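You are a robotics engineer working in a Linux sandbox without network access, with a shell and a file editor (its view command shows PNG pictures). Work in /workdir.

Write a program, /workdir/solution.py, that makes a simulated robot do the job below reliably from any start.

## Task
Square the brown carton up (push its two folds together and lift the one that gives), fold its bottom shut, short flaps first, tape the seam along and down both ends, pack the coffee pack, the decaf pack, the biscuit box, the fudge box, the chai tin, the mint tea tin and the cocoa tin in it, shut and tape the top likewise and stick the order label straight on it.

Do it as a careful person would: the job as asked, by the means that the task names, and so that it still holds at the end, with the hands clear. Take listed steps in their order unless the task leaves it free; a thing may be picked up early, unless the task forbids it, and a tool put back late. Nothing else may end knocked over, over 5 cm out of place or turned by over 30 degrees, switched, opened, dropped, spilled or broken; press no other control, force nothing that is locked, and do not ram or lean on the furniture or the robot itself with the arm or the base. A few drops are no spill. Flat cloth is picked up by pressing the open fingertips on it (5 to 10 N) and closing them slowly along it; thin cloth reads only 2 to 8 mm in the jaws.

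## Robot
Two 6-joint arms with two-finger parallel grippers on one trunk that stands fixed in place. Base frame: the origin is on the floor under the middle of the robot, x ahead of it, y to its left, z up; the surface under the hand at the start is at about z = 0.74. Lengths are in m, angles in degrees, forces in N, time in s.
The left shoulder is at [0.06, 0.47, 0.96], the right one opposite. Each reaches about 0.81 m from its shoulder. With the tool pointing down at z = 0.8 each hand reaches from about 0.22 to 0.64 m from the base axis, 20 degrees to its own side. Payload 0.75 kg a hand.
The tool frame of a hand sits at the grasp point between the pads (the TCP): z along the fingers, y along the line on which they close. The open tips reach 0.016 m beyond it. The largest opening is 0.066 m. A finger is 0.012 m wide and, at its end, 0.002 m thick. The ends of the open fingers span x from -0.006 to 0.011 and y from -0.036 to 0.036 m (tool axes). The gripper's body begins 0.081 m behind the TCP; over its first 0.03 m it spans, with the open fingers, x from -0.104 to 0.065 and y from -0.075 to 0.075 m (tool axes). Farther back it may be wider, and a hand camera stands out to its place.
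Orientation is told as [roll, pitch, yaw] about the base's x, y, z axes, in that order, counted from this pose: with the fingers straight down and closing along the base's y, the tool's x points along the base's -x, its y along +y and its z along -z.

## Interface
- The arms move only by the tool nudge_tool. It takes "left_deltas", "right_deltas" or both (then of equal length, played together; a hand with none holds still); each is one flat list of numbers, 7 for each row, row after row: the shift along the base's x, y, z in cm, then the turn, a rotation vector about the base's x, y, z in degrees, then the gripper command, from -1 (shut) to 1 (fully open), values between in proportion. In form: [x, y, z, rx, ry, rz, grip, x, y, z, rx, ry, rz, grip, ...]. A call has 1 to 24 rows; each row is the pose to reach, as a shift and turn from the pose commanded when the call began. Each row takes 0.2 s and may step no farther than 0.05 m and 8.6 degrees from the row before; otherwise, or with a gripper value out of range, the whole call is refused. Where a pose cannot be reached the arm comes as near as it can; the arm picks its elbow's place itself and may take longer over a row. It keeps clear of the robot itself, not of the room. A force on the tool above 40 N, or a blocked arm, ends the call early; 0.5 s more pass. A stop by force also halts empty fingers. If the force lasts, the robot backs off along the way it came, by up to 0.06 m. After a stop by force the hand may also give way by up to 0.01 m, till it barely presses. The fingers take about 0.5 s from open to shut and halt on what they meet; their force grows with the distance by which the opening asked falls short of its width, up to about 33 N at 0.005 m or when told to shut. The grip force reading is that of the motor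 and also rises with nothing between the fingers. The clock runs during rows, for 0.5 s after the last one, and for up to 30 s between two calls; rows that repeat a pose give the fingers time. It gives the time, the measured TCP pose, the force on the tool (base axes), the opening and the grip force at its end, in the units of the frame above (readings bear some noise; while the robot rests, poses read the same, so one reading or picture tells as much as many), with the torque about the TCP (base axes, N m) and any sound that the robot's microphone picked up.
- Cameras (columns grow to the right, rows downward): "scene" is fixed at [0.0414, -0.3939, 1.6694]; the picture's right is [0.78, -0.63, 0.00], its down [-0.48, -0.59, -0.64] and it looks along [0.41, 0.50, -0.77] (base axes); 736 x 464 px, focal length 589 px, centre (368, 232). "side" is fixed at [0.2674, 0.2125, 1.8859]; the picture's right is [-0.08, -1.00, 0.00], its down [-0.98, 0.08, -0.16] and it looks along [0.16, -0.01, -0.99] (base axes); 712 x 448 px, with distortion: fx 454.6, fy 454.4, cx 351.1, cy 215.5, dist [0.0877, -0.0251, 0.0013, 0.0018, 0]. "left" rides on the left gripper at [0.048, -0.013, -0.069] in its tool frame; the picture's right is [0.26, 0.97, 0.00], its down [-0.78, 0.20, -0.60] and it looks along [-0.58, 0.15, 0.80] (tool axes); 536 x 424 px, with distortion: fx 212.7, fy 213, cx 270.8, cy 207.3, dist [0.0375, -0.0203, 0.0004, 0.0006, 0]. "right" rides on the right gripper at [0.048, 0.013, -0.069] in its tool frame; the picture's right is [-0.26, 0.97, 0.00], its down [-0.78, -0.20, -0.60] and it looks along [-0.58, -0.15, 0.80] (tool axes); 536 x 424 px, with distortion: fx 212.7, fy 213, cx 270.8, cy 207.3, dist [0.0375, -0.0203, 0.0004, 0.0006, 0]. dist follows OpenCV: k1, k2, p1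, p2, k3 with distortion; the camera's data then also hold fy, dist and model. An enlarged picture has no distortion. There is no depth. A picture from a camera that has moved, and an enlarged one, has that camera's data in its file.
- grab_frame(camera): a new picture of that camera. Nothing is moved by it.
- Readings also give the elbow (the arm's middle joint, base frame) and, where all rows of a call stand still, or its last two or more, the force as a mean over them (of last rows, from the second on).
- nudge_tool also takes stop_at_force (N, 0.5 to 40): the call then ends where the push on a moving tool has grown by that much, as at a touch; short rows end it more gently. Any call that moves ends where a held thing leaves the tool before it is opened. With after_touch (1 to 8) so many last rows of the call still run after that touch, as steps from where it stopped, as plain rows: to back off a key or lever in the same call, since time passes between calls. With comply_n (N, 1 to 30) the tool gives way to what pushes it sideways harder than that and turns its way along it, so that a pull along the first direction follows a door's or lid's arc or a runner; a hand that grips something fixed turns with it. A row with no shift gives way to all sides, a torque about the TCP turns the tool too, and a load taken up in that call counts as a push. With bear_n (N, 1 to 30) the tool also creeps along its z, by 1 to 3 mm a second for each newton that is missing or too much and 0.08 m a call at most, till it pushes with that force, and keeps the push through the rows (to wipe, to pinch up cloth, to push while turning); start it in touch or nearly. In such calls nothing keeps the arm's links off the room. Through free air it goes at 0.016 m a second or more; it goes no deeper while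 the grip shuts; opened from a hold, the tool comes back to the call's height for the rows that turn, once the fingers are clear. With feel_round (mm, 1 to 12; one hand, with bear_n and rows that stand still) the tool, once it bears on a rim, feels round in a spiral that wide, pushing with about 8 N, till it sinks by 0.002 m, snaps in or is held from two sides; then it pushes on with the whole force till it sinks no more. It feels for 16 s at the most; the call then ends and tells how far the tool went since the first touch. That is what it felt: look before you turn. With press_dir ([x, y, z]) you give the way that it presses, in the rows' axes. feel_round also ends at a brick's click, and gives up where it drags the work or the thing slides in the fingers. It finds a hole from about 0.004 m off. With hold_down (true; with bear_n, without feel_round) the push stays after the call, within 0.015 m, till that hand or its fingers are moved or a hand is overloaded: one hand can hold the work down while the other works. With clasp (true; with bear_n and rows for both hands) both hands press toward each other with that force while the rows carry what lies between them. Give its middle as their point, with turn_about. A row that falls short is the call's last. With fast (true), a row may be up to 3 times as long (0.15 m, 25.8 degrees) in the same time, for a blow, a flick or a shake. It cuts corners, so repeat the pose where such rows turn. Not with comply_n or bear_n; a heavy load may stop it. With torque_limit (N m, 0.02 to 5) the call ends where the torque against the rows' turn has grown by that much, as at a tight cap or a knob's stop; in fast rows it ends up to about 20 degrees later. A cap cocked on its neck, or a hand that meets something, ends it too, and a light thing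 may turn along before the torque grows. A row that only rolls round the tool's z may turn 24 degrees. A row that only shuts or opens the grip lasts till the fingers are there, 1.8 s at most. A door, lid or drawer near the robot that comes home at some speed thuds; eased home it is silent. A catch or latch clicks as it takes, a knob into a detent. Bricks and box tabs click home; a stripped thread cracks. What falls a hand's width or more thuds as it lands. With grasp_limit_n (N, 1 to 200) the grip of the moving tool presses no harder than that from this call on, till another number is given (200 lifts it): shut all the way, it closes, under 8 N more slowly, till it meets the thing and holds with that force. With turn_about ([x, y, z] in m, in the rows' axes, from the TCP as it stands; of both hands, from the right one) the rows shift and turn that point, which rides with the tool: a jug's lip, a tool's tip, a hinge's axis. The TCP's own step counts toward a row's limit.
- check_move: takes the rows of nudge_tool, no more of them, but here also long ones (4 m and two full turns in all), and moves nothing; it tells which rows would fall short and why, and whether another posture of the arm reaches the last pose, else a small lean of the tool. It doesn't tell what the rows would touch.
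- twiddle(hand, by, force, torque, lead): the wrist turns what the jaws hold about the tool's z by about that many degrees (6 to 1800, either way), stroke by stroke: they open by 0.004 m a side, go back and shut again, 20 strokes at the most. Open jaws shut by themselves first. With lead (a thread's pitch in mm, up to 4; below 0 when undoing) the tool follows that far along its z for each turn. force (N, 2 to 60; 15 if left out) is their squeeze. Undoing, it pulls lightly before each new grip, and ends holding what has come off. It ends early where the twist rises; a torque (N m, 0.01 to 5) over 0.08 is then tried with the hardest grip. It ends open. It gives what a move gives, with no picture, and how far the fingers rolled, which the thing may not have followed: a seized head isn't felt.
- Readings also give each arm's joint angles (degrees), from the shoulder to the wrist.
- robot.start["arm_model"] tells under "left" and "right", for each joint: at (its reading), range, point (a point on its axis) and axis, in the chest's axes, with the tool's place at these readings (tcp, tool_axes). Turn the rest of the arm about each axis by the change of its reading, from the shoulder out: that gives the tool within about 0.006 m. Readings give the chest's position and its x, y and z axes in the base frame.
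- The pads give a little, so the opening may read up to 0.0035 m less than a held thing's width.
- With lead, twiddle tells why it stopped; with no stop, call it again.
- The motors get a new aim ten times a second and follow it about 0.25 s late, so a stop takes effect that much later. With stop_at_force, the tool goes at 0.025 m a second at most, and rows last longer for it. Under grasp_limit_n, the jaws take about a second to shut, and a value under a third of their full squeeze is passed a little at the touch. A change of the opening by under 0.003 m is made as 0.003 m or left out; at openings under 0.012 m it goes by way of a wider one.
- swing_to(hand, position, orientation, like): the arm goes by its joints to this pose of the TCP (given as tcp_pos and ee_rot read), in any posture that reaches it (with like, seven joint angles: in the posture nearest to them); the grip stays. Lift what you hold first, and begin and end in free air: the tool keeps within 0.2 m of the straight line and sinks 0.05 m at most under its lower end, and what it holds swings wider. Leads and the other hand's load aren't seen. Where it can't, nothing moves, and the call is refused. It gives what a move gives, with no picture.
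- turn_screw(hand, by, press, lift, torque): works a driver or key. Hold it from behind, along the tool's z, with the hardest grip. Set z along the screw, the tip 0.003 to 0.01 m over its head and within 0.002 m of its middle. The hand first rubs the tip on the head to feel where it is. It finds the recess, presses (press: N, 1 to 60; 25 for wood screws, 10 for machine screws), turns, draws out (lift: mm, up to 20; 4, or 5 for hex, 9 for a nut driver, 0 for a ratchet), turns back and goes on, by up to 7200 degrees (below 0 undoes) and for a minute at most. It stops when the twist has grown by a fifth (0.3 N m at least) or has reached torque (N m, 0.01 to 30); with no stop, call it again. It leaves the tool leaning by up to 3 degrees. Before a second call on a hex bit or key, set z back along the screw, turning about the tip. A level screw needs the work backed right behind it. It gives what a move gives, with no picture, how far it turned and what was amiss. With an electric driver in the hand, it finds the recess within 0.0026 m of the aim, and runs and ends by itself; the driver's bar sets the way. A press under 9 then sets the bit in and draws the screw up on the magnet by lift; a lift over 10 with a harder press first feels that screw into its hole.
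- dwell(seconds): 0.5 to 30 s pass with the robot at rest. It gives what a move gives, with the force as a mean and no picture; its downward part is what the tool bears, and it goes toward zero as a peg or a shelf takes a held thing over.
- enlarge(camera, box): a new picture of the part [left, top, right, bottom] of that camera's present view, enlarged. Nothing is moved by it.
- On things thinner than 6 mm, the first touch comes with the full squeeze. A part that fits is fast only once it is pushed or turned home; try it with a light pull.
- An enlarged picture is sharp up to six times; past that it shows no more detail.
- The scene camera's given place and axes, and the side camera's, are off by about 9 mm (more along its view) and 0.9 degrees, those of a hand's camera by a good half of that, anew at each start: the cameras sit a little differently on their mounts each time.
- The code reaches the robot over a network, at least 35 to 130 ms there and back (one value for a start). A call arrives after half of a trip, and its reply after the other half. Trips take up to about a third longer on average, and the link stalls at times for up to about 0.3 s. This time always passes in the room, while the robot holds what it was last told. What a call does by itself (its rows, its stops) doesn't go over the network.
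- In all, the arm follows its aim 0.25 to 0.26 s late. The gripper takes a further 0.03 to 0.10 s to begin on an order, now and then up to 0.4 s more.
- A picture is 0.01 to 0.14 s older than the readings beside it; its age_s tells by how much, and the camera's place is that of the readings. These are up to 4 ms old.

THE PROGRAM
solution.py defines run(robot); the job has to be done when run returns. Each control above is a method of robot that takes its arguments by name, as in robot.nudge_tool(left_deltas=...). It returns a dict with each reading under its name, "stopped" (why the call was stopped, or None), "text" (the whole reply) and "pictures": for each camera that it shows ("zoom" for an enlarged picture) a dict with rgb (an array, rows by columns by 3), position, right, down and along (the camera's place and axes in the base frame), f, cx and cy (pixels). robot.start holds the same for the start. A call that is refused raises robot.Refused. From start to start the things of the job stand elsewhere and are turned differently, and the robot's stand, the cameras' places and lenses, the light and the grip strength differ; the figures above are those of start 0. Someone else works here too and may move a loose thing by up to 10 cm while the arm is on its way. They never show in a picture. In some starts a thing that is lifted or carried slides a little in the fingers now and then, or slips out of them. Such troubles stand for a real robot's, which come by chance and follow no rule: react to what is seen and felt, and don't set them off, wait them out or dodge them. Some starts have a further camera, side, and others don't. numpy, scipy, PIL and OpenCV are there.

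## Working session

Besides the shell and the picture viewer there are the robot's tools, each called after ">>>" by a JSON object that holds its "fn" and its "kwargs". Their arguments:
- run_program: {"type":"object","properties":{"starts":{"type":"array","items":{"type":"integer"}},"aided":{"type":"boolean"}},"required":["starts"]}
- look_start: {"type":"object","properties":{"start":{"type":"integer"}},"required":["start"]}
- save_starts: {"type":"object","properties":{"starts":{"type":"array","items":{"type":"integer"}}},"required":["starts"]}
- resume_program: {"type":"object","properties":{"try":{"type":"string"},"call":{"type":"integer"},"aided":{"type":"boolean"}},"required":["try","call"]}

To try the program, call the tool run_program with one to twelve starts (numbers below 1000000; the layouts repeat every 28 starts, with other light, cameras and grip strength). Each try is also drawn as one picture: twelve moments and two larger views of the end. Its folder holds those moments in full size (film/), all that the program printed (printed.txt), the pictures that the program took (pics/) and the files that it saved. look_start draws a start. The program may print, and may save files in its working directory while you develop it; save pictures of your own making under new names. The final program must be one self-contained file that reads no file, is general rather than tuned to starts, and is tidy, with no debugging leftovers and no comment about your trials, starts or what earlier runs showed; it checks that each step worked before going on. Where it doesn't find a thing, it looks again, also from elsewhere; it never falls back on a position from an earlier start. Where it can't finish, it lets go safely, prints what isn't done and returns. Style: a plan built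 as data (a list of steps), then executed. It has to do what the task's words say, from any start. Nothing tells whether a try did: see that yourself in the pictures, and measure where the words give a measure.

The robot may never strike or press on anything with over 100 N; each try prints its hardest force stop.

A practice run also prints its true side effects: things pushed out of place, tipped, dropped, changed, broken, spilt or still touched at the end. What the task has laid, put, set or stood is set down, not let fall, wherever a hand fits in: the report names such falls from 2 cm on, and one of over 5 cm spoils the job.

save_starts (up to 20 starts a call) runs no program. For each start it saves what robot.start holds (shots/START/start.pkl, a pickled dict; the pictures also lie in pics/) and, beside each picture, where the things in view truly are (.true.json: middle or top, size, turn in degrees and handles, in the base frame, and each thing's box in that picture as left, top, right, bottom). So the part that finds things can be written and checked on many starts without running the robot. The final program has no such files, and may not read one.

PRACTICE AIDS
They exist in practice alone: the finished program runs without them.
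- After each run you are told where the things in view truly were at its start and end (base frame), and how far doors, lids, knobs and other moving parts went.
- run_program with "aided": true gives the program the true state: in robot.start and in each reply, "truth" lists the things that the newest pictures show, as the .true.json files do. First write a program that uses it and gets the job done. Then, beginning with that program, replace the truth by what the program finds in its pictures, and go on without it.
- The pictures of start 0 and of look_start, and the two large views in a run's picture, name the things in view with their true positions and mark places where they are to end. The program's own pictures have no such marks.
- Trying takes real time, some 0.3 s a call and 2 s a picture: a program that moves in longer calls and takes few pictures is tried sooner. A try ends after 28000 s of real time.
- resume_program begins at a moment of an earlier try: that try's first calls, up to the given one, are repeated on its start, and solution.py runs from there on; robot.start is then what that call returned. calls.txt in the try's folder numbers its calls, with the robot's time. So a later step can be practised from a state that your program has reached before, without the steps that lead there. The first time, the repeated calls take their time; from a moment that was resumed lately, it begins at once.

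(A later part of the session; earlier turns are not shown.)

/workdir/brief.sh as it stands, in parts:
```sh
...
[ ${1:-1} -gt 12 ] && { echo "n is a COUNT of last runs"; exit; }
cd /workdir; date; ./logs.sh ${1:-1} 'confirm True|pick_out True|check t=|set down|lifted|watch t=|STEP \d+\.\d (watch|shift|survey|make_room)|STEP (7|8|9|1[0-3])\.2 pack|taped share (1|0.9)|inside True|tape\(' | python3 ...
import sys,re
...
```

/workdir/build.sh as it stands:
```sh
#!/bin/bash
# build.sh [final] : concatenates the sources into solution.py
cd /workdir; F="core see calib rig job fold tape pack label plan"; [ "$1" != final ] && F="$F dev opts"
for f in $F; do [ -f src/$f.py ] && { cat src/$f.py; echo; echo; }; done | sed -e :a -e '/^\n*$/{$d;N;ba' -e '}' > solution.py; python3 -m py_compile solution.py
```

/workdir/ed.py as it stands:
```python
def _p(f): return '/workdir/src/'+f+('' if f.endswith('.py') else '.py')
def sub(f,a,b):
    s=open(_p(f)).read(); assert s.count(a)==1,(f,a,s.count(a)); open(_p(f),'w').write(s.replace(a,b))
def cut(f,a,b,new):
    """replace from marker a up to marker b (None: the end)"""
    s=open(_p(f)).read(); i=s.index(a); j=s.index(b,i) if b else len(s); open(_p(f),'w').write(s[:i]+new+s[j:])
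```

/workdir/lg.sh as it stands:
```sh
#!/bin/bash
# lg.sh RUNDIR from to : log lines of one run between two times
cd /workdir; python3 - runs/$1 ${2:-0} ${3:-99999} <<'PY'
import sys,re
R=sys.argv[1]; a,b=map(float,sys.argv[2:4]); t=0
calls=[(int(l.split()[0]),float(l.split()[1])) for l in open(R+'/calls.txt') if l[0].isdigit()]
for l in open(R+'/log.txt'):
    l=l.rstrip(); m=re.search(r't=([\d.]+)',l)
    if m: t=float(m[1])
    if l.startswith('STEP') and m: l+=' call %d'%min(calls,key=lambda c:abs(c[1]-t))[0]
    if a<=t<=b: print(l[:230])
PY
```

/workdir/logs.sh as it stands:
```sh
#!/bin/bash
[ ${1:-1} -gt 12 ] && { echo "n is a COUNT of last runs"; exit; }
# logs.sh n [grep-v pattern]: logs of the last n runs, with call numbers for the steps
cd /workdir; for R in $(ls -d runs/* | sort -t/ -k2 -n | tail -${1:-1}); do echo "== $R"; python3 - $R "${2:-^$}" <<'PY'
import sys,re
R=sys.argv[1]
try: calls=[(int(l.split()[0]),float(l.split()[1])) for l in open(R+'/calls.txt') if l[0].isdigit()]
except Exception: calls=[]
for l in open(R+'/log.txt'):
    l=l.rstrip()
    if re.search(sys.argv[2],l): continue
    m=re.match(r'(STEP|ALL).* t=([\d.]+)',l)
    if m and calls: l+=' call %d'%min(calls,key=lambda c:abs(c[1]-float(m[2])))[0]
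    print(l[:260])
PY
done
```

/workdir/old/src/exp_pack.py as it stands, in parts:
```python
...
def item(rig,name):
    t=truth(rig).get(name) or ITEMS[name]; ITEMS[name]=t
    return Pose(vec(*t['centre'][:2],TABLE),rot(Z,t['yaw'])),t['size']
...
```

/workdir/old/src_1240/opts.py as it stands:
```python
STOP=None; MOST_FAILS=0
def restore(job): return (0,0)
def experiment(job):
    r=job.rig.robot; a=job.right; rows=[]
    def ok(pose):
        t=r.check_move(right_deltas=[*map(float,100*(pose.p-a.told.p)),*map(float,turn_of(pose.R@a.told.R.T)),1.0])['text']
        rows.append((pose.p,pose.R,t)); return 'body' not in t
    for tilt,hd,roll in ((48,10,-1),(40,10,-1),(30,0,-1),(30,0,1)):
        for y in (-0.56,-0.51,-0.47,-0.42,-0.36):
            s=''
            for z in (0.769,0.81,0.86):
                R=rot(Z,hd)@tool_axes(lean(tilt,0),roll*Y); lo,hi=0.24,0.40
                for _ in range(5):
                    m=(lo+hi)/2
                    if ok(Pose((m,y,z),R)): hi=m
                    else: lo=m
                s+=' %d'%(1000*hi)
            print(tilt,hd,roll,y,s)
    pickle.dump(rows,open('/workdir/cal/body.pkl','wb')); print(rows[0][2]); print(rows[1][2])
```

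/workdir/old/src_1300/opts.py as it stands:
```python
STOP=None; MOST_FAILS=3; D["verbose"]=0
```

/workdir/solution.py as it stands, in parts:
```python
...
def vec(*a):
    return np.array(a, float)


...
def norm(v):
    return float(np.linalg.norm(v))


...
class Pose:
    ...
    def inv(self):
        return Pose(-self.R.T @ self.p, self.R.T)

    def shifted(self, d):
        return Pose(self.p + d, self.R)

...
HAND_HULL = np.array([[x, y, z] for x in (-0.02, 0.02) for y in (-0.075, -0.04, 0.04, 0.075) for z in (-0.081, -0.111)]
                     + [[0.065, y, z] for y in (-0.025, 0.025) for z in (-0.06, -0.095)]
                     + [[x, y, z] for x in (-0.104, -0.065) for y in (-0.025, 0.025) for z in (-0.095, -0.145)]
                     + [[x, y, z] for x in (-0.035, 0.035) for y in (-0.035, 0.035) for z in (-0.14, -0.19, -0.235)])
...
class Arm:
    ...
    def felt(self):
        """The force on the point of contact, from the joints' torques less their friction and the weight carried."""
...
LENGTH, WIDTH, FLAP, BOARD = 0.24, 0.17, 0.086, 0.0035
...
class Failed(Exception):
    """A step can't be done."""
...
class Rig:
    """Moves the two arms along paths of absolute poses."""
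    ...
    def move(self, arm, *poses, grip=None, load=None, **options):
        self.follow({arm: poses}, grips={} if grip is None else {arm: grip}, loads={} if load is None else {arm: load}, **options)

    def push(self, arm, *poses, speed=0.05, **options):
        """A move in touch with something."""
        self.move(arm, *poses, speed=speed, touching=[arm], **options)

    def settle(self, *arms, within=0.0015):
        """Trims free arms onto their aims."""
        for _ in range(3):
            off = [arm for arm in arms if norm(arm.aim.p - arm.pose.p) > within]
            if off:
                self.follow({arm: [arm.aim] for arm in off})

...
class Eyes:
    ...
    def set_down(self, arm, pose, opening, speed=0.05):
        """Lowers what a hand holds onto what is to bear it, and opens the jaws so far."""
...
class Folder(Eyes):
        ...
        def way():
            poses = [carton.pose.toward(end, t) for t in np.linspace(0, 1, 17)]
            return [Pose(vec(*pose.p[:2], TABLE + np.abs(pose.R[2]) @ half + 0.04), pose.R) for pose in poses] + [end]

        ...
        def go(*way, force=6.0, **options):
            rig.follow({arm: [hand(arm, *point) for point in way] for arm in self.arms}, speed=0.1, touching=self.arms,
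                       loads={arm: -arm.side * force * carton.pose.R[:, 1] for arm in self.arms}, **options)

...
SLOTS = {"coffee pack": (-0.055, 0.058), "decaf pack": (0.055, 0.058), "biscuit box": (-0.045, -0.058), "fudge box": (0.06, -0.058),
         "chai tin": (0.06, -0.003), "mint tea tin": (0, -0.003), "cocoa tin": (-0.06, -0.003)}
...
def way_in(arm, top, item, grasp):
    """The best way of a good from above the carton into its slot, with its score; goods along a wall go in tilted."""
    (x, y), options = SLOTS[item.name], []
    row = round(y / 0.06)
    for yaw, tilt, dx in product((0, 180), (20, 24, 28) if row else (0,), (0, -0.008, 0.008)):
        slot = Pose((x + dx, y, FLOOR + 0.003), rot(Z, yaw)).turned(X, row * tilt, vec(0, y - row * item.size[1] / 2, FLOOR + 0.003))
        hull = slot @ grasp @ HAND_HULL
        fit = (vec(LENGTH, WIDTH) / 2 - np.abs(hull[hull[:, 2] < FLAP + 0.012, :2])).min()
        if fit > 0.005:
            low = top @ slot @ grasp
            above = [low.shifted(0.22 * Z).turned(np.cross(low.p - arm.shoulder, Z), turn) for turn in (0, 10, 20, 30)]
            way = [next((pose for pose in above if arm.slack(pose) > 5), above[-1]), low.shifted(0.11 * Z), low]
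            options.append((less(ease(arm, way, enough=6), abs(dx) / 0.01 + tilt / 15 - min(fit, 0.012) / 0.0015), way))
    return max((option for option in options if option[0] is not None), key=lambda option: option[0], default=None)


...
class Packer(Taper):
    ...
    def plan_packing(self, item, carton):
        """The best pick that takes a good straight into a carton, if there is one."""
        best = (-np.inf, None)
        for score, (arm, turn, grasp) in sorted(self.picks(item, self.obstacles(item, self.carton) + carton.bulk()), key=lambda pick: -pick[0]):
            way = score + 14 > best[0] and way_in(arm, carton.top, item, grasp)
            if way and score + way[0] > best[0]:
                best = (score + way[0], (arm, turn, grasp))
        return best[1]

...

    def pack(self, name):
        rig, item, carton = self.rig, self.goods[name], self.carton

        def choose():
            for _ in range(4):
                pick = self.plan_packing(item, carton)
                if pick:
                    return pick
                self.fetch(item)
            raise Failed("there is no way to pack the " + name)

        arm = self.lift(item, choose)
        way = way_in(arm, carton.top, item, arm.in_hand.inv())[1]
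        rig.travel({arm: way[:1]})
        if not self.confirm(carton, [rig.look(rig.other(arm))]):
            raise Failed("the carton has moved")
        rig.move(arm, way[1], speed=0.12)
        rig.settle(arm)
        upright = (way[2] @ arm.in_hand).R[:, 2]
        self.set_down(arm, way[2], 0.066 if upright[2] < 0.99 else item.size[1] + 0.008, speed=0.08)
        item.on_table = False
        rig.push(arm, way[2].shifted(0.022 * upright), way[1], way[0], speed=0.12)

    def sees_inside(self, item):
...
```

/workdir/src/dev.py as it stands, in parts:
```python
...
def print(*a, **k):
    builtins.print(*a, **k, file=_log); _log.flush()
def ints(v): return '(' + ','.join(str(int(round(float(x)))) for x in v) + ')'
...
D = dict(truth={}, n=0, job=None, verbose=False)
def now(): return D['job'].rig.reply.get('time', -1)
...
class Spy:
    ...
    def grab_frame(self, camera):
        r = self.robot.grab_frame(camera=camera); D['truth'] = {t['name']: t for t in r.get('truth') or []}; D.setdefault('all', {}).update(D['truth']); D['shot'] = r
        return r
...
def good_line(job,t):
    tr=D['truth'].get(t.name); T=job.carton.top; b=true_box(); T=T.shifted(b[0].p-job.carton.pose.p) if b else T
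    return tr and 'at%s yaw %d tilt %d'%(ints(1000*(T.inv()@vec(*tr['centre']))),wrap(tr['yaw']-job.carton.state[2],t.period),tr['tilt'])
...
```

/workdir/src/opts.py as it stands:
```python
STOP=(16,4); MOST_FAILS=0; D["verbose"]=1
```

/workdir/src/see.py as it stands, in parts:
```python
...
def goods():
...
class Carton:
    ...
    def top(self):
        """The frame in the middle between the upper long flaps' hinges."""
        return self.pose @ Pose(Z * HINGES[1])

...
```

```bash
cd /workdir; cat >> src/dev.py <<'E'
_play5=Rig.play
def _play6(self,rows,touching=(),**o):
    name=D.get('good'); job=D['job']; a=next(iter(rows))
    if not name or len(rows)>1 or not any(norm((r[0].p-job.carton.pose.p)[:2])<0.12 and r[0].p[2]<0.95 for r in rows[a]): return _play5(self,rows,touching,**o)
    for k in range(0,len(rows[a]),2):
        _play5(self,{a:rows[a][k:k+2]},touching or [a],**o); self.robot.grab_frame(a.name); T=job.carton.top.inv()
        print('   t=%.1f tcp%s e%s o%.0f F%s'%(now(),ints(1000*(T@a.pose.p)),ints(1000*T.R@(a.pose.p-a.aim.p)),1000*a.opening,ints(T.R@a.felt())),good_line(job,job.goods[name]))
Rig.play=_play6
E
echo 'STOP=(7,3); MOST_FAILS=0; D["good"]="coffee pack"' > src/opts.py; ./build.sh; tail -1 solution.py; sed -n '/^def goods/,/^def tape_gun/p' src/see.py
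```

```text
STOP=(7,3); MOST_FAILS=0; D["good"]="coffee pack"
def goods():
    return [packet("coffee pack", (0.095, 0.048, 0.034), BLACK, 0.006),
            packet("decaf pack", (0.095, 0.048, 0.034), Colour(223, 14, (0.42, 1)), 0.0065),
            packet("biscuit box", (0.1, 0.045, 0.03), Colour(43, 7, (0.62, 1))),
            packet("fudge box", (0.075, 0.045, 0.028), Colour(338, 12, (0.28, 0.8))),
            tin("chai tin", Colour(3, 11, (0.36, 1))),
            tin("mint tea tin", Colour(115, 30, (0.22, 1))),
            tin("cocoa tin", Colour(22, 7, (0.55, 1)))]


def flat_carton():
    """The flat carton about its middle: the flaps' edges lie along y, the folds along x."""
    edges = [border(vec(0.137 * s, -0.202, 0.0138), vec(0.137 * s, 0.032, 0.0138), Z, s * X) for s in (-1, 1)]
    for y, low, high in ((-0.204, 0.006, 0.0138), (0.203, 0.0005, 0.008)):
        edges += [[vec(-0.045, y, z), vec(0.045, y, z), face, Y * np.sign(y)] for z, face in ((low, -Z), (high, Z))]
        edges += [[vec(0.055 * s, y - 0.001 * np.sign(y), z), vec(0.128 * s, y - 0.001 * np.sign(y), z), face, Y * np.sign(y)]
                  for s in (-1, 1) for z, face in ((low, -Z), (high, Z))]
    return Thing("flat carton", [(CARD, np.array(edges))], [(CARD, (0.272, 0.407, 0.004), (0, 0, 0.006))])


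def tape_gun():
```

>>> {"fn": "resume_program", "kwargs": {"try": "167_start33", "call": 224, "aided": true}}

```text
start 33: the program ran to its end; ended at 408 s after 47 calls; force stops 0; side effects: coffee pack was let fall 4 cm into its place; picture: runs/172_start33/film.png
truly, at the start (base frame, m): brown carton middle [0.404, 0.021, 0.742], turned -68.0 degrees; coffee pack middle [0.341, 0.291, 0.757], turned -17.0 degrees; brown carton inside top [0.363, 0.004, 0.828], turned -68.0 degrees; decaf pack middle [0.584, 0.496, 0.757], turned 74.0 degrees; biscuit box middle [0.338, 0.536, 0.755], turned -69.0 degrees; fudge box middle [0.477, 0.249, 0.754], turned 46.0 degrees; chai tin middle [0.311, 0.382, 0.758], turned -159.0 degrees; mint tea tin middle [0.62, 0.116, 0.758], turned -107.0 degrees; cocoa tin middle [0.423, 0.418, 0.758], turned -43.0 degrees; order label middle [0.686, -0.287, 0.815], turned -70.0 degrees; brown carton left bottom flap middle [0.308, 0.019, 0.749], turned to 0.0 degrees (shut 90.0, open 0.0); brown carton front bottom flap middle [0.317, -0.015, 0.742], turned to 0.0 degrees (shut 90.0, open 0.0); brown carton left wall middle [0.391, 0.053, 0.749], turned to 2.0 degrees (shut 90.0, open 0.0); brown carton back bottom flap middle [0.381, -0.172, 0.752], turned to 0.0 degrees (shut 90.0, open 0.0); brown carton left top flap middle [0.474, 0.087, 0.749], turned to 0.0 degrees (shut 90.0, open 0.0); brown carton front top flap middle [0.491, 0.056, 0.742], turned to 0.0 degrees (shut 90.0, open 0.0)
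truly, at the end (base frame, m): brown carton middle [0.462, 0.008, 0.792], turned -54.0 degrees; coffee pack middle [0.423, 0.013, 0.764], turned -51.0 degrees; brown carton inside top [0.392, -0.043, 0.748], turned -54.0 degrees; decaf pack middle [0.584, 0.496, 0.757], turned 74.0 degrees; biscuit box middle [0.338, 0.536, 0.755], turned -69.0 degrees; fudge box middle [0.477, 0.249, 0.754], turned 45.0 degrees; chai tin middle [0.311, 0.382, 0.758], turned -159.0 degrees; mint tea tin middle [0.62, 0.116, 0.758], turned -107.0 degrees; cocoa tin middle [0.423, 0.418, 0.758], turned -43.0 degrees; order label middle [0.686, -0.287, 0.815], turned -70.0 degrees; brown carton front top flap middle [0.462, 0.008, 0.886], turned to 0.6 degrees (shut 90.0, open 0.0); brown carton left top flap middle [0.322, 0.054, 0.882], turned to 0.2 degrees (shut 90.0, open 0.0); brown carton back top flap middle [0.325, -0.098, 0.886], turned to 0.6 degrees (shut 90.0, open 0.0); brown carton right top flap middle [0.465, -0.144, 0.882], turned to 0.0 degrees (shut 90.0, open 0.0); brown carton left wall middle [0.322, 0.054, 0.792], turned to 88.0 degrees (shut 90.0, open 0.0); brown carton back wall middle [0.325, -0.098, 0.792], turned to 92.0 degrees (shut 90.0, open 0.0)
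truly, parts that move: brown carton left bottom flap turns from 90 (shut) to 0 (open) degrees: 0 at the start, 0 to 93.5 on the way, 90 at the end; brown carton front bottom flap turns from 90 (shut) to 0 (open) degrees: 0 at the start, 0 to 90.4 on the way, 90.3 at the end; brown carton left wall turns from 90 (shut) to 0 (open) degrees: 2 at the start, 2 to 88 on the way, 88 at the end; brown carton back bottom flap turns from 90 (shut) to 0 (open) degrees: 0 at the start, 0 to 90.3 on the way, 90.2 at the end; brown carton left top flap turns from 90 (shut) to 0 (open) degrees: 0 at the start, 0 to 0.2 on the way, 0.2 at the end; brown carton front top flap turns from 90 (shut) to 0 (open) degrees: 0 at the start, 0 to 5.2 on the way, 0.6 at the end; brown carton right wall turns from 90 (shut) to 0 (open) degrees: 88 at the start, 88 to 88 on the way, 88 at the end; brown carton right bottom flap turns from 90 (shut) to 0 (open) degrees: 91.7 at the start, 91.7 to 91.7 on the way, 91.7 at the end
```

```bash
cd /workdir; ./logs.sh 1 | cut -c1-150
```

```text
== runs/172_start33
resume (np.float64(0.0), (7, 2))
STEP 7.2 pack coffee pack t=375.0 call 224
   confirm True q0.91 coff(2,0,0)
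   confirm True q0.93 coff(2,0,0)
   lifted coffee pack t=388 left g(2,0,32) z(0,0,-100) o47.7
   t=391.6 tcp(-45,45,120) e(0,3,-1) o48 F(-9,1,-4) at(-43,54,110) yaw 0 tilt 27
   t=392.8 tcp(-44,45,76) e(1,2,-2) o48 F(-11,1,-3) at(-43,54,66) yaw 0 tilt 24
   t=393.8 tcp(-44,45,55) e(0,2,0) o48 F(-12,2,-2) at(-44,53,45) yaw 0 tilt 23
   t=394.6 tcp(-44,45,55) e(1,2,-1) o48 F(-13,2,-2) at(-44,53,45) yaw 0 tilt 23
   t=395.5 tcp(-44,45,55) e(1,2,-1) o48 F(-12,1,-2) at(-44,53,45) yaw 0 tilt 23
   t=396.4 tcp(-44,45,55) e(1,2,-1) o48 F(-10,2,-3) at(-44,53,45) yaw 0 tilt 23
   t=397.4 tcp(-45,45,22) e(-1,3,-2) o48 F(2,0,-5) at(-45,54,12) yaw 0 tilt 23
   t=398.5 tcp(-46,48,-9) e(-2,5,-2) o48 F(3,0,1) at(-46,56,-19) yaw 0 tilt 24
   t=399.6 tcp(-40,49,-10) e(5,6,29) o48 F(0,-2,28) at(-40,55,-21) yaw 1 tilt 26
   t=400.6 tcp(-34,50,-10) e(10,7,45) o48 F(-8,-1,36) at(-35,56,-22) yaw 1 tilt 26
   t=401.7 tcp(-48,47,-56) e(-4,4,-2) o66 F(-1,0,1) at(-30,58,-79) yaw 3 tilt 4
   t=402.6 tcp(-48,47,-57) e(-4,4,-2) o66 F(0,0,1) at(-30,58,-79) yaw 3 tilt 4
   set down t=402.6 | l p(401,19,787) e(1,6,-2) r0.5 F(-1,1,2) o65.8
   t=403.6 tcp(-48,38,-20) e(-3,2,-8) o66 F(0,0,-2) at(-30,58,-79) yaw 3 tilt 4
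   t=404.7 tcp(-46,44,25) e(-1,3,-8) o66 F(0,0,-2) at(-30,58,-79) yaw 3 tilt 4
   t=405.8 tcp(-44,46,71) e(1,3,-7) o66 F(15,-2,2) at(-30,58,-79) yaw 3 tilt 4
   t=406.8 tcp(-44,46,116) e(1,3,-6) o66 F(14,-1,3) at(-30,58,-79) yaw 3 tilt 4
   t=408.0 tcp(-41,46,158) e(3,3,-8) o66 F(13,-1,3) at(-30,58,-79) yaw 3 tilt 4
STEP 7.3 stop t=408.0 call 268
```

```bash
cd /workdir; ./lg.sh 167_start11 560 800 | grep -v "watch\|STEP.*shift" | cut -c1-130; for s in 12 32 33; do grep -h "inside\|set down.*l p\|set down.*r p(4" runs/167_start$s/log.txt | cut -c1-90 | grep -A1 "p(\(3[4-9]\|4[0-9]\).,-\?[0-9]\{1,2\},\|p(\(3[0-9]\|4[0-9]\).,-1[0-5].," | grep -v "^--" | paste - - | sed 's/ \+/ /g; s/set down//; s/inside True//'; done
```

```text
   turned t=563 (616,-260,-39)
   confirm True q0.91 bisc(-1,-5,0)
   confirm True q0.91 bisc(-1,-5,1)
   lifted biscuit box t=576 right g(-4,0,28) z(41,0,-91) o43.3
   set down t=587.5 | r p(335,-46,784) e(0,-1,-1) r0.4 F(-1,-1,1) o66.1
   inside True fit 0.51 at(-43,-59,-81) yaw 0 tilt 0
STEP 10.2 pack fudge box t=599.6 call 375
   turn fudge box (680,132,79)
   confirm True q0.79 fudg(1,-3,0)
   pick_out True q0.63 fudg(2,-4,-2)
   confirm True q0.63 fudg(2,-4,-2)
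   pick_out True q0.79 fudg(-1,-3,1)
   turned t=625 (610,247,81)
   confirm True q0.88 fudg(-2,-6,1)
   pick_out True q0.61 fudg(-1,-9,3)
   confirm True q0.61 fudg(-1,-9,3)
   lifted fudge box t=638 left g(-16,0,26) z(41,0,-91) o43.3
   set down t=648.4 | l p(376,-105,787) e(-3,1,4) r0.6 F(2,-2,1) o66.1
   inside True fit 0.86 at(41,-54,-67) yaw -11 tilt 22
STEP 11.2 pack chai tin t=662.7 call 418
   confirm True q0.82 chai(-3,-4,1)
   confirm True q0.82 chai(-3,-4,1)
   lifted chai tin t=679 left g(-7,0,33) z(54,0,-84) o47.5
   set down t=691.8 | l p(426,-96,795) e(5,2,12) r1.7 F(-3,6,9) o55.9
   inside True fit 0.80 at(60,2,-78) yaw 0 tilt 0
STEP 12.2 pack mint tea tin t=706.2 call 445
   confirm True q0.83 mint(-2,-3,0)
   confirm True q0.86 mint(-2,-2,0)
   lifted mint tea tin t=718 left g(-1,0,34) z(21,0,-98) o47.1
   set down t=728.2 | l p(385,-43,788) e(-2,4,4) r0.7 F(-2,1,3) o56.2
   inside True fit 0.83 at(-11,0,-81) yaw 0 tilt 0
STEP 13.2 pack cocoa tin t=744.2 call 473
   confirm True q0.74 coco(-3,-1,0)
   confirm True q0.89 coco(-3,-2,0)
   lifted cocoa tin t=756 left g(2,0,34) z(0,0,-100) o47.5
   set down t=765.9 | l p(361,-12,783) e(-3,2,-1) r0.4 F(1,-2,2) o55.5
   inside True fit 0.42 at(-48,0,-78) yaw -1 tilt 0
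  t=428.9 | l p(396,17,785) e(-3,4,-5) r0.4 F(2,-4,1) o65.9	  fit 0.58 at(-51,52,-79) yaw -1 tilt 0
  t=469.4 | l p(442,-47,792) e(0,4,3) r0.7 F(-1,1,2) o65.9	  fit 0.78 at(52,55,-79) yaw 1 tilt 0
  t=611.2 | l p(379,-106,786) e(-2,3,2) r0.6 F(2,-3,0) o65.5	  fit 0.80 at(54,-55,-82) yaw 0 tilt 0
  t=653.3 | l p(416,-92,783) e(-3,1,0) r0.4 F(-2,3,4) o56.2	  fit 0.79 at(58,-3,-78) yaw 0 tilt 0
  t=703.1 | l p(384,-46,782) e(-4,3,-2) r0.3 F(-5,9,2) o56.2	  fit 0.43 at(-6,-3,-81) yaw 0 tilt 0
  t=739.2 | l p(357,-6,781) e(-3,3,-3) r0.4 F(-3,5,3) o55.4	  fit 0.47 at(-50,-2,-78) yaw 1 tilt 0
  t=466.3 | l p(397,14,785) e(-2,4,-4) r0.6 F(-3,6,0) o65.8	  fit 0.53 at(-49,52,-79) yaw 0 tilt 0
  t=503.0 | l p(442,-48,793) e(0,4,3) r0.8 F(1,-3,0) o65.8	  fit 0.76 at(53,58,-79) yaw 0 tilt 0
  t=614.7 | l p(417,-94,784) e(-2,1,1) r0.2 F(1,-1,2) o55.4	  fit 0.73 at(53,-3,-78) yaw 0 tilt 0
  t=653.3 | l p(382,-41,790) e(-1,3,5) r0.7 F(0,-1,3) o56.3	  fit 0.82 at(-12,0,-79) yaw -1 tilt 4
  t=725.3 | l p(355,-9,781) e(-5,2,-3) r0.6 F(2,-5,2) o55.4	  fit 0.57 at(-55,-2,-78) yaw 1 tilt 0
  t=398.6 | l p(402,16,795) e(2,3,6) r0.8 F(1,-2,2) o65.8	  fit 0.69 at(-32,57,-79) yaw -4 tilt 4
  t=440.6 | l p(449,-54,791) e(-4,1,1) r0.5 F(-1,2,2) o65.9	  fit 0.85 at(47,49,-61) yaw 13 tilt 22
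  t=516.0 | l p(381,-106,793) e(-4,-3,9) r1.2 F(2,-2,3) o65.6	  fit 0.78 at(60,-58,-82) yaw 0 tilt 0
  t=556.5 | l p(419,-86,784) e(-4,2,1) r0.6 F(0,-2,2) o56.3	  fit 0.78 at(56,-3,-78) yaw 0 tilt 0
  t=592.6 | l p(387,-38,784) e(-3,3,0) r0.2 F(1,1,2) o56.3	  fit 0.56 at(-5,0,-81) yaw 0 tilt 0
  t=633.1 | l p(362,-2,790) e(-2,2,6) r0.4 F(0,0,3) o55.7	  fit 0.53 at(-45,-1,-78) yaw 0 tilt 0
```

```bash
cd /workdir; cat > /tmp/e.py <<'E'
from ed import *
sub('pack','(20, 24, 28) if row','(20, 24, 26, 28) if row')
sub('pack','''        fit = (vec(LENGTH, WIDTH) / 2 - np.abs(hull[hull[:, 2] < FLAP + 0.012, :2])).min()
''','''        gaps = (vec(LENGTH, WIDTH) / 2 - np.abs(hull[:, :2])).min(1) + 0.005 * (HAND_HULL[:, 2] < -0.1)  # what comes later only brushes the flaps aside
        fit = gaps[hull[:, 2] < FLAP + 0.012].min()
''')
sub('pack','abs(dx) / 0.01 + tilt / 15 - min(fit, 0.012) / 0.0015','abs(dx) / 0.01 - dx * np.sign(x) / 0.02 + tilt / 15 - min(fit, 0.014) / 0.0015')
sub('pack','score + 14 > best[0]','score + 16 > best[0]')
sub('pack','''    def pack(self, name):
''','''    def lower(self, arm, above, low):
        """Lowers a good into the carton in short steps, and a little aside if it or the hand meets something; gives where to let go."""
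        x, y = np.sign(np.round(SLOTS[arm.holds.name], 2))
        for aside in ((0, 0, 0), (-x, -y or 1, 0), (-x, -2 * y or -1, 0)):
            shift = 0.006 * self.carton.top.R @ aside
            self.rig.move(arm, above.shifted(shift), speed=0.12)
            self.rig.settle(arm)
            for height in (0.08, 0.06, 0.04, 0.02):
                self.rig.move(arm, low.shifted(shift + height * Z), speed=0.1)
                if arm.pose.p[2] - arm.aim.p[2] > 0.009:
                    break
            else:
                return low.shifted(shift)
        if arm.pose.p[2] - low.p[2] > 0.04:
            raise Failed("the %s doesn't go down into the carton" % arm.holds.name)
        return arm.aim

    def pack(self, name):
''')
sub('pack','''        rig.move(arm, way[1], speed=0.12)
        rig.settle(arm)
        upright = (way[2] @ arm.in_hand).R[:, 2]
        self.set_down(arm, way[2], 0.066 if upright[2] < 0.99 else item.size[1] + 0.008, speed=0.08)
        item.on_table = False
        rig.push(arm, way[2].shifted(0.022 * upright), way[1], way[0], speed=0.12)
''','''        low = self.lower(arm, *way[1:])
        upright = (low @ arm.in_hand).R[:, 2]
        self.set_down(arm, low, 0.066 if upright[2] < 0.99 else item.size[1] + 0.008)
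        item.on_table = False
        rig.push(arm, low.shifted(0.022 * upright), way[1], way[0], speed=0.12)
''')
E
./py /tmp/e.py; echo 'STOP=(14,0); MOST_FAILS=2' > src/opts.py; ./build.sh; grep -c "def lower" solution.py
```

```text
1
```

>>> {"fn": "resume_program", "kwargs": {"try": "167_start33", "call": 224, "aided": true}}

```text
start 33: the program ran to its end; ended at 660 s after 213 calls; force stops 0; side effects: none; picture: runs/173_start33/film.png
truly, at the start (base frame, m): brown carton middle [0.404, 0.021, 0.742], turned -68.0 degrees; coffee pack middle [0.341, 0.291, 0.757], turned -17.0 degrees; brown carton inside top [0.363, 0.004, 0.828], turned -68.0 degrees; decaf pack middle [0.584, 0.496, 0.757], turned 74.0 degrees; biscuit box middle [0.338, 0.536, 0.755], turned -69.0 degrees; fudge box middle [0.477, 0.249, 0.754], turned 46.0 degrees; chai tin middle [0.311, 0.382, 0.758], turned -159.0 degrees; mint tea tin middle [0.62, 0.116, 0.758], turned -107.0 degrees; cocoa tin middle [0.423, 0.418, 0.758], turned -43.0 degrees; order label middle [0.686, -0.287, 0.815], turned -70.0 degrees; brown carton left bottom flap middle [0.308, 0.019, 0.749], turned to 0.0 degrees (shut 90.0, open 0.0); brown carton front bottom flap middle [0.317, -0.015, 0.742], turned to 0.0 degrees (shut 90.0, open 0.0); brown carton left wall middle [0.391, 0.053, 0.749], turned to 2.0 degrees (shut 90.0, open 0.0); brown carton back bottom flap middle [0.381, -0.172, 0.752], turned to 0.0 degrees (shut 90.0, open 0.0); brown carton left top flap middle [0.474, 0.087, 0.749], turned to 0.0 degrees (shut 90.0, open 0.0); brown carton front top flap middle [0.491, 0.056, 0.742], turned to 0.0 degrees (shut 90.0, open 0.0)
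truly, at the end (base frame, m): brown carton middle [0.456, 0.004, 0.792], turned -54.0 degrees; coffee pack middle [0.408, 0.025, 0.764], turned -55.0 degrees; brown carton inside top [0.385, -0.046, 0.748], turned -54.0 degrees; decaf pack middle [0.468, -0.058, 0.764], turned -55.0 degrees; biscuit box middle [0.311, -0.041, 0.762], turned -61.0 degrees; fudge box middle [0.373, -0.13, 0.761], turned -54.0 degrees; chai tin middle [0.422, -0.102, 0.765], turned 35.0 degrees; mint tea tin middle [0.386, -0.049, 0.762], turned -145.0 degrees; cocoa tin middle [0.359, -0.009, 0.765], turned -54.0 degrees; order label middle [0.686, -0.287, 0.815], turned -70.0 degrees; brown carton left top flap middle [0.316, 0.05, 0.882], turned to 0.2 degrees (shut 90.0, open 0.0); brown carton front top flap middle [0.456, 0.004, 0.886], turned to 0.7 degrees (shut 90.0, open 0.0); brown carton back top flap middle [0.319, -0.101, 0.886], turned to 0.7 degrees (shut 90.0, open 0.0); brown carton left wall middle [0.316, 0.05, 0.792], turned to 88.0 degrees (shut 90.0, open 0.0); brown carton right top flap middle [0.458, -0.148, 0.882], turned to -0.0 degrees (shut 90.0, open 0.0); brown carton back wall middle [0.318, -0.102, 0.792], turned to 92.0 degrees (shut 90.0, open 0.0)
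truly, parts that move: brown carton left bottom flap turns from 90 (shut) to 0 (open) degrees: 0 at the start, 0 to 91.3 on the way, 89.9 at the end; brown carton front bottom flap turns from 90 (shut) to 0 (open) degrees: 0 at the start, 0 to 90.3 on the way, 90.2 at the end; brown carton left wall turns from 90 (shut) to 0 (open) degrees: 2 at the start, 2 to 88 on the way, 88 at the end; brown carton back bottom flap turns from 90 (shut) to 0 (open) degrees: 0 at the start, 0 to 90.2 on the way, 90.2 at the end; brown carton left top flap turns from 90 (shut) to 0 (open) degrees: 0 at the start, 0 to 0.2 on the way, 0.2 at the end; brown carton front top flap turns from 90 (shut) to 0 (open) degrees: 0 at the start, 0 to 1.1 on the way, 0.7 at the end; brown carton back top flap turns from 90 (shut) to 0 (open) degrees: 0.7 at the start, 0.7 to 0.7 on the way, 0.7 at the end; brown carton right top flap turns from 90 (shut) to 0 (open) degrees: -0 at the start, -0 to -0 on the way, -0 at the end
```

```bash
cd /workdir; ./logs.sh 1 'watch|confirm True|shift' | cut -c1-130; cat src/label.py
```

```text
== runs/173_start33
resume (np.float64(0.0), (7, 2))
STEP 7.2 pack coffee pack t=375.0 call 224
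   lifted coffee pack t=388 left g(2,0,32) z(0,0,-100) o47.7
   set down t=398.7 | l p(398,13,788) e(-1,1,-2) r0.2 F(-3,4,2) o65.8
   inside True fit 0.70 at(-46,52,-79) yaw 0 tilt 0
STEP 8.2 pack decaf pack t=411.2 call 250
   pick_out True q0.91 deca(2,0,0)
   lifted decaf pack t=430 left g(-23,0,32) z(41,0,-91) o47.7
   set down t=443.6 | l p(441,-52,789) e(-1,-1,-1) r0.2 F(2,-3,0) o65.8
   inside True fit 0.70 at(53,57,-79) yaw 0 tilt 0
STEP 9.2 pack biscuit box t=456.4 call 287
   lifted biscuit box t=474 left g(2,0,28) z(0,0,-100) o43.5
   set down t=488.0 | l p(330,-34,781) e(-1,3,-5) r0.3 F(3,-4,1) o65.9
   inside True fit 0.51 at(-47,-54,-81) yaw 0 tilt 0
STEP 10.2 pack fudge box t=500.5 call 318
   lifted fudge box t=514 left g(-16,0,26) z(41,0,-91) o43.7
   set down t=528.7 | l p(379,-109,782) e(-2,-1,-1) r0.4 F(2,-2,2) o65.8
   inside True fit 0.73 at(58,-57,-82) yaw 0 tilt 0
STEP 11.2 pack chai tin t=541.0 call 348
   lifted chai tin t=554 left g(-7,0,33) z(54,0,-84) o47.4
   set down t=569.8 | l p(419,-96,786) e(1,-3,3) r0.8 F(0,-1,2) o56.3
   inside True fit 0.76 at(64,-2,-78) yaw 0 tilt 0
STEP 12.2 pack mint tea tin t=582.5 call 379
   lifted mint tea tin t=598 left g(-4,0,34) z(41,0,-91) o47.4
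   set down t=610.3 | l p(384,-46,783) e(-2,0,-1) r0.3 F(-3,5,3) o56.3
   inside True fit 0.54 at(-1,-1,-81) yaw 0 tilt 0
STEP 13.2 pack cocoa tin t=622.8 call 409
   lifted cocoa tin t=638 left g(2,0,34) z(0,0,-100) o47.7
   set down t=650.0 | l p(359,-8,784) e(-1,1,0) r0.2 F(-1,2,3) o55.5
   inside True fit 0.52 at(-49,0,-78) yaw 0 tilt 0
STEP 14.0 stop t=659.7 call 434
# ---------------------------------------------------------------- the job: the label

LABEL_PLACE = Pose((0, -0.043, BOARD / 2))  # on the carton's top, beside the seam
LABEL_BEND = vec(-0.019, 0, 0)  # where the label bends when its free end is raised


class Labeller(Packer):
    """Takes the label from its feeder and sticks it on."""

    def take_label(self):
        """Pinches the label's free end, bending it up, and peels the label off its feeder."""
        rig, right, label = self.rig, self.right, self.label
        sheet = lambda: label.pose @ Pose(label.size[2] * Z)
        beside = lambda frame, grip, *way: [frame @ Pose((x, 0, z)) @ grip for x, z in way]
        coming, leaving = [(-0.08, 0.05), (-0.04, -0.012), (-0.004, -0.012)], [(-0.02, 0.004), (-0.07, 0.045), (-0.09, 0.105)]

        def plan():
            room, options = rig.clearance(right, 0.03, self.obstacles(label)), []
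            for tilt, skew, roll in product((30, 35, 42), (10, -10, 20, -20, 30, -30), (1, -1)):
                grip = Pose(LABEL_BEND, rot(Y, tilt)) @ fingertip(-0.022 * X, rot(Z, skew) @ tool_axes(X, roll * Z))
                scores = [ease(right, beside(sheet(), grip, *coming, *leaving), room),
                          ease(right, beside(self.carton.top @ LABEL_PLACE, grip, (0.024, 0.1), (0, 0), (-0.06, 0.04)))]
                options.append((less(all(scores) and sum(scores) or None, abs(tilt - 35) / 3 + abs(skew) / 10), grip))
            grip = best_of(options, "take the label")
            return {right: beside(sheet(), grip, coming[0])}, grip

        self.stand_back(self.left)
        grip = self.approach(label, plan)
        rig.move(right, right.aim, right.aim, *beside(sheet(), grip, coming[1]), grip=jaws(0.03), speed=0.1, grasp_limit_n=200)
        rig.settle(right)
        rig.move(right, *beside(sheet(), grip, coming[2]), speed=0.05)
        rig.settle(right)
        rig.push(right, sheet() @ grip, grip=-1, hold=3)
        right.carry(label, (Pose(label.size[2] * Z) @ grip).inv())
        rig.push(right, *beside(sheet(), grip, *leaving))

    def stick_label(self):
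        """Lays the hanging label down from its far end, holds it with one finger while the other hand lets go, and smooths it."""
        rig, left, right = self.rig, self.left, self.right
        place = lambda: self.carton.top @ LABEL_PLACE
        grip = Pose(-self.label.size[2] * Z) @ right.in_hand.inv()
        hand = lambda *way: [place() @ Pose((x, 0, z)) @ grip for x, z in way]
        finger = lambda x, z=0.0: place() @ fingertip(vec(x, 0, z), tool_axes(lean(52, -80), -X))
        rig.travel({right: hand((0.024, 0.11))}, speed=0.15, spin=30)
        if not self.confirm(self.carton, [rig.look(left)]):
            self.watch(left)
        rig.move(right, *hand((0.024, 0.077)), speed=0.1)
        rig.settle(right)
        rig.push(right, *hand((0.024, 0.052), (0.008, 0.027), (-0.001, 0.007)))
        right.carry()
        rig.travel({left: [finger(0.03, 0.05), finger(0.03, 0.015)]}, grip=-1)
        rig.settle(left)
        rig.push(left, finger(0.03), load=-8 * Z)
        rig.grip(right, 0.01, hold=2)
        rig.push(right, *hand((-0.016, 0.007), (-0.034, 0.009), (-0.064, 0.04)))
        rig.move(left, finger(0.03, 0.03))
        self.stand_back(right)
        rig.move(left, finger(0.045, 0.015))
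        rig.push(left, finger(0.045), finger(0.0), finger(-0.045), load=-8 * Z)
        rig.move(left, finger(-0.045, 0.05))

    def is_labelled(self):
        """Whether the label lies flat and straight on the carton's top."""
        self.stand_back(*self.arms)
        views, top = [self.rig.look(arm) for arm in self.arms], self.carton.top @ Pose(Z * BOARD / 2)
        stuck = order_label(top.p[2] - TABLE)
        if not self.pick_out(stuck, views, around(top.p, 0.1)):
            return False
        return abs(wrap(stuck.state[2] - self.carton.state[2], 90)) < 6
```

```bash
cd /workdir; echo 'STOP=None; MOST_FAILS=3; D["verbose"]=0' > src/opts.py; ./build.sh; rm -rf old/src_1300; cp -r src old/src_1430; tail -1 solution.py; grep -c "def lower" solution.py
```

```text
STOP=None; MOST_FAILS=3; D["verbose"]=0
1
```

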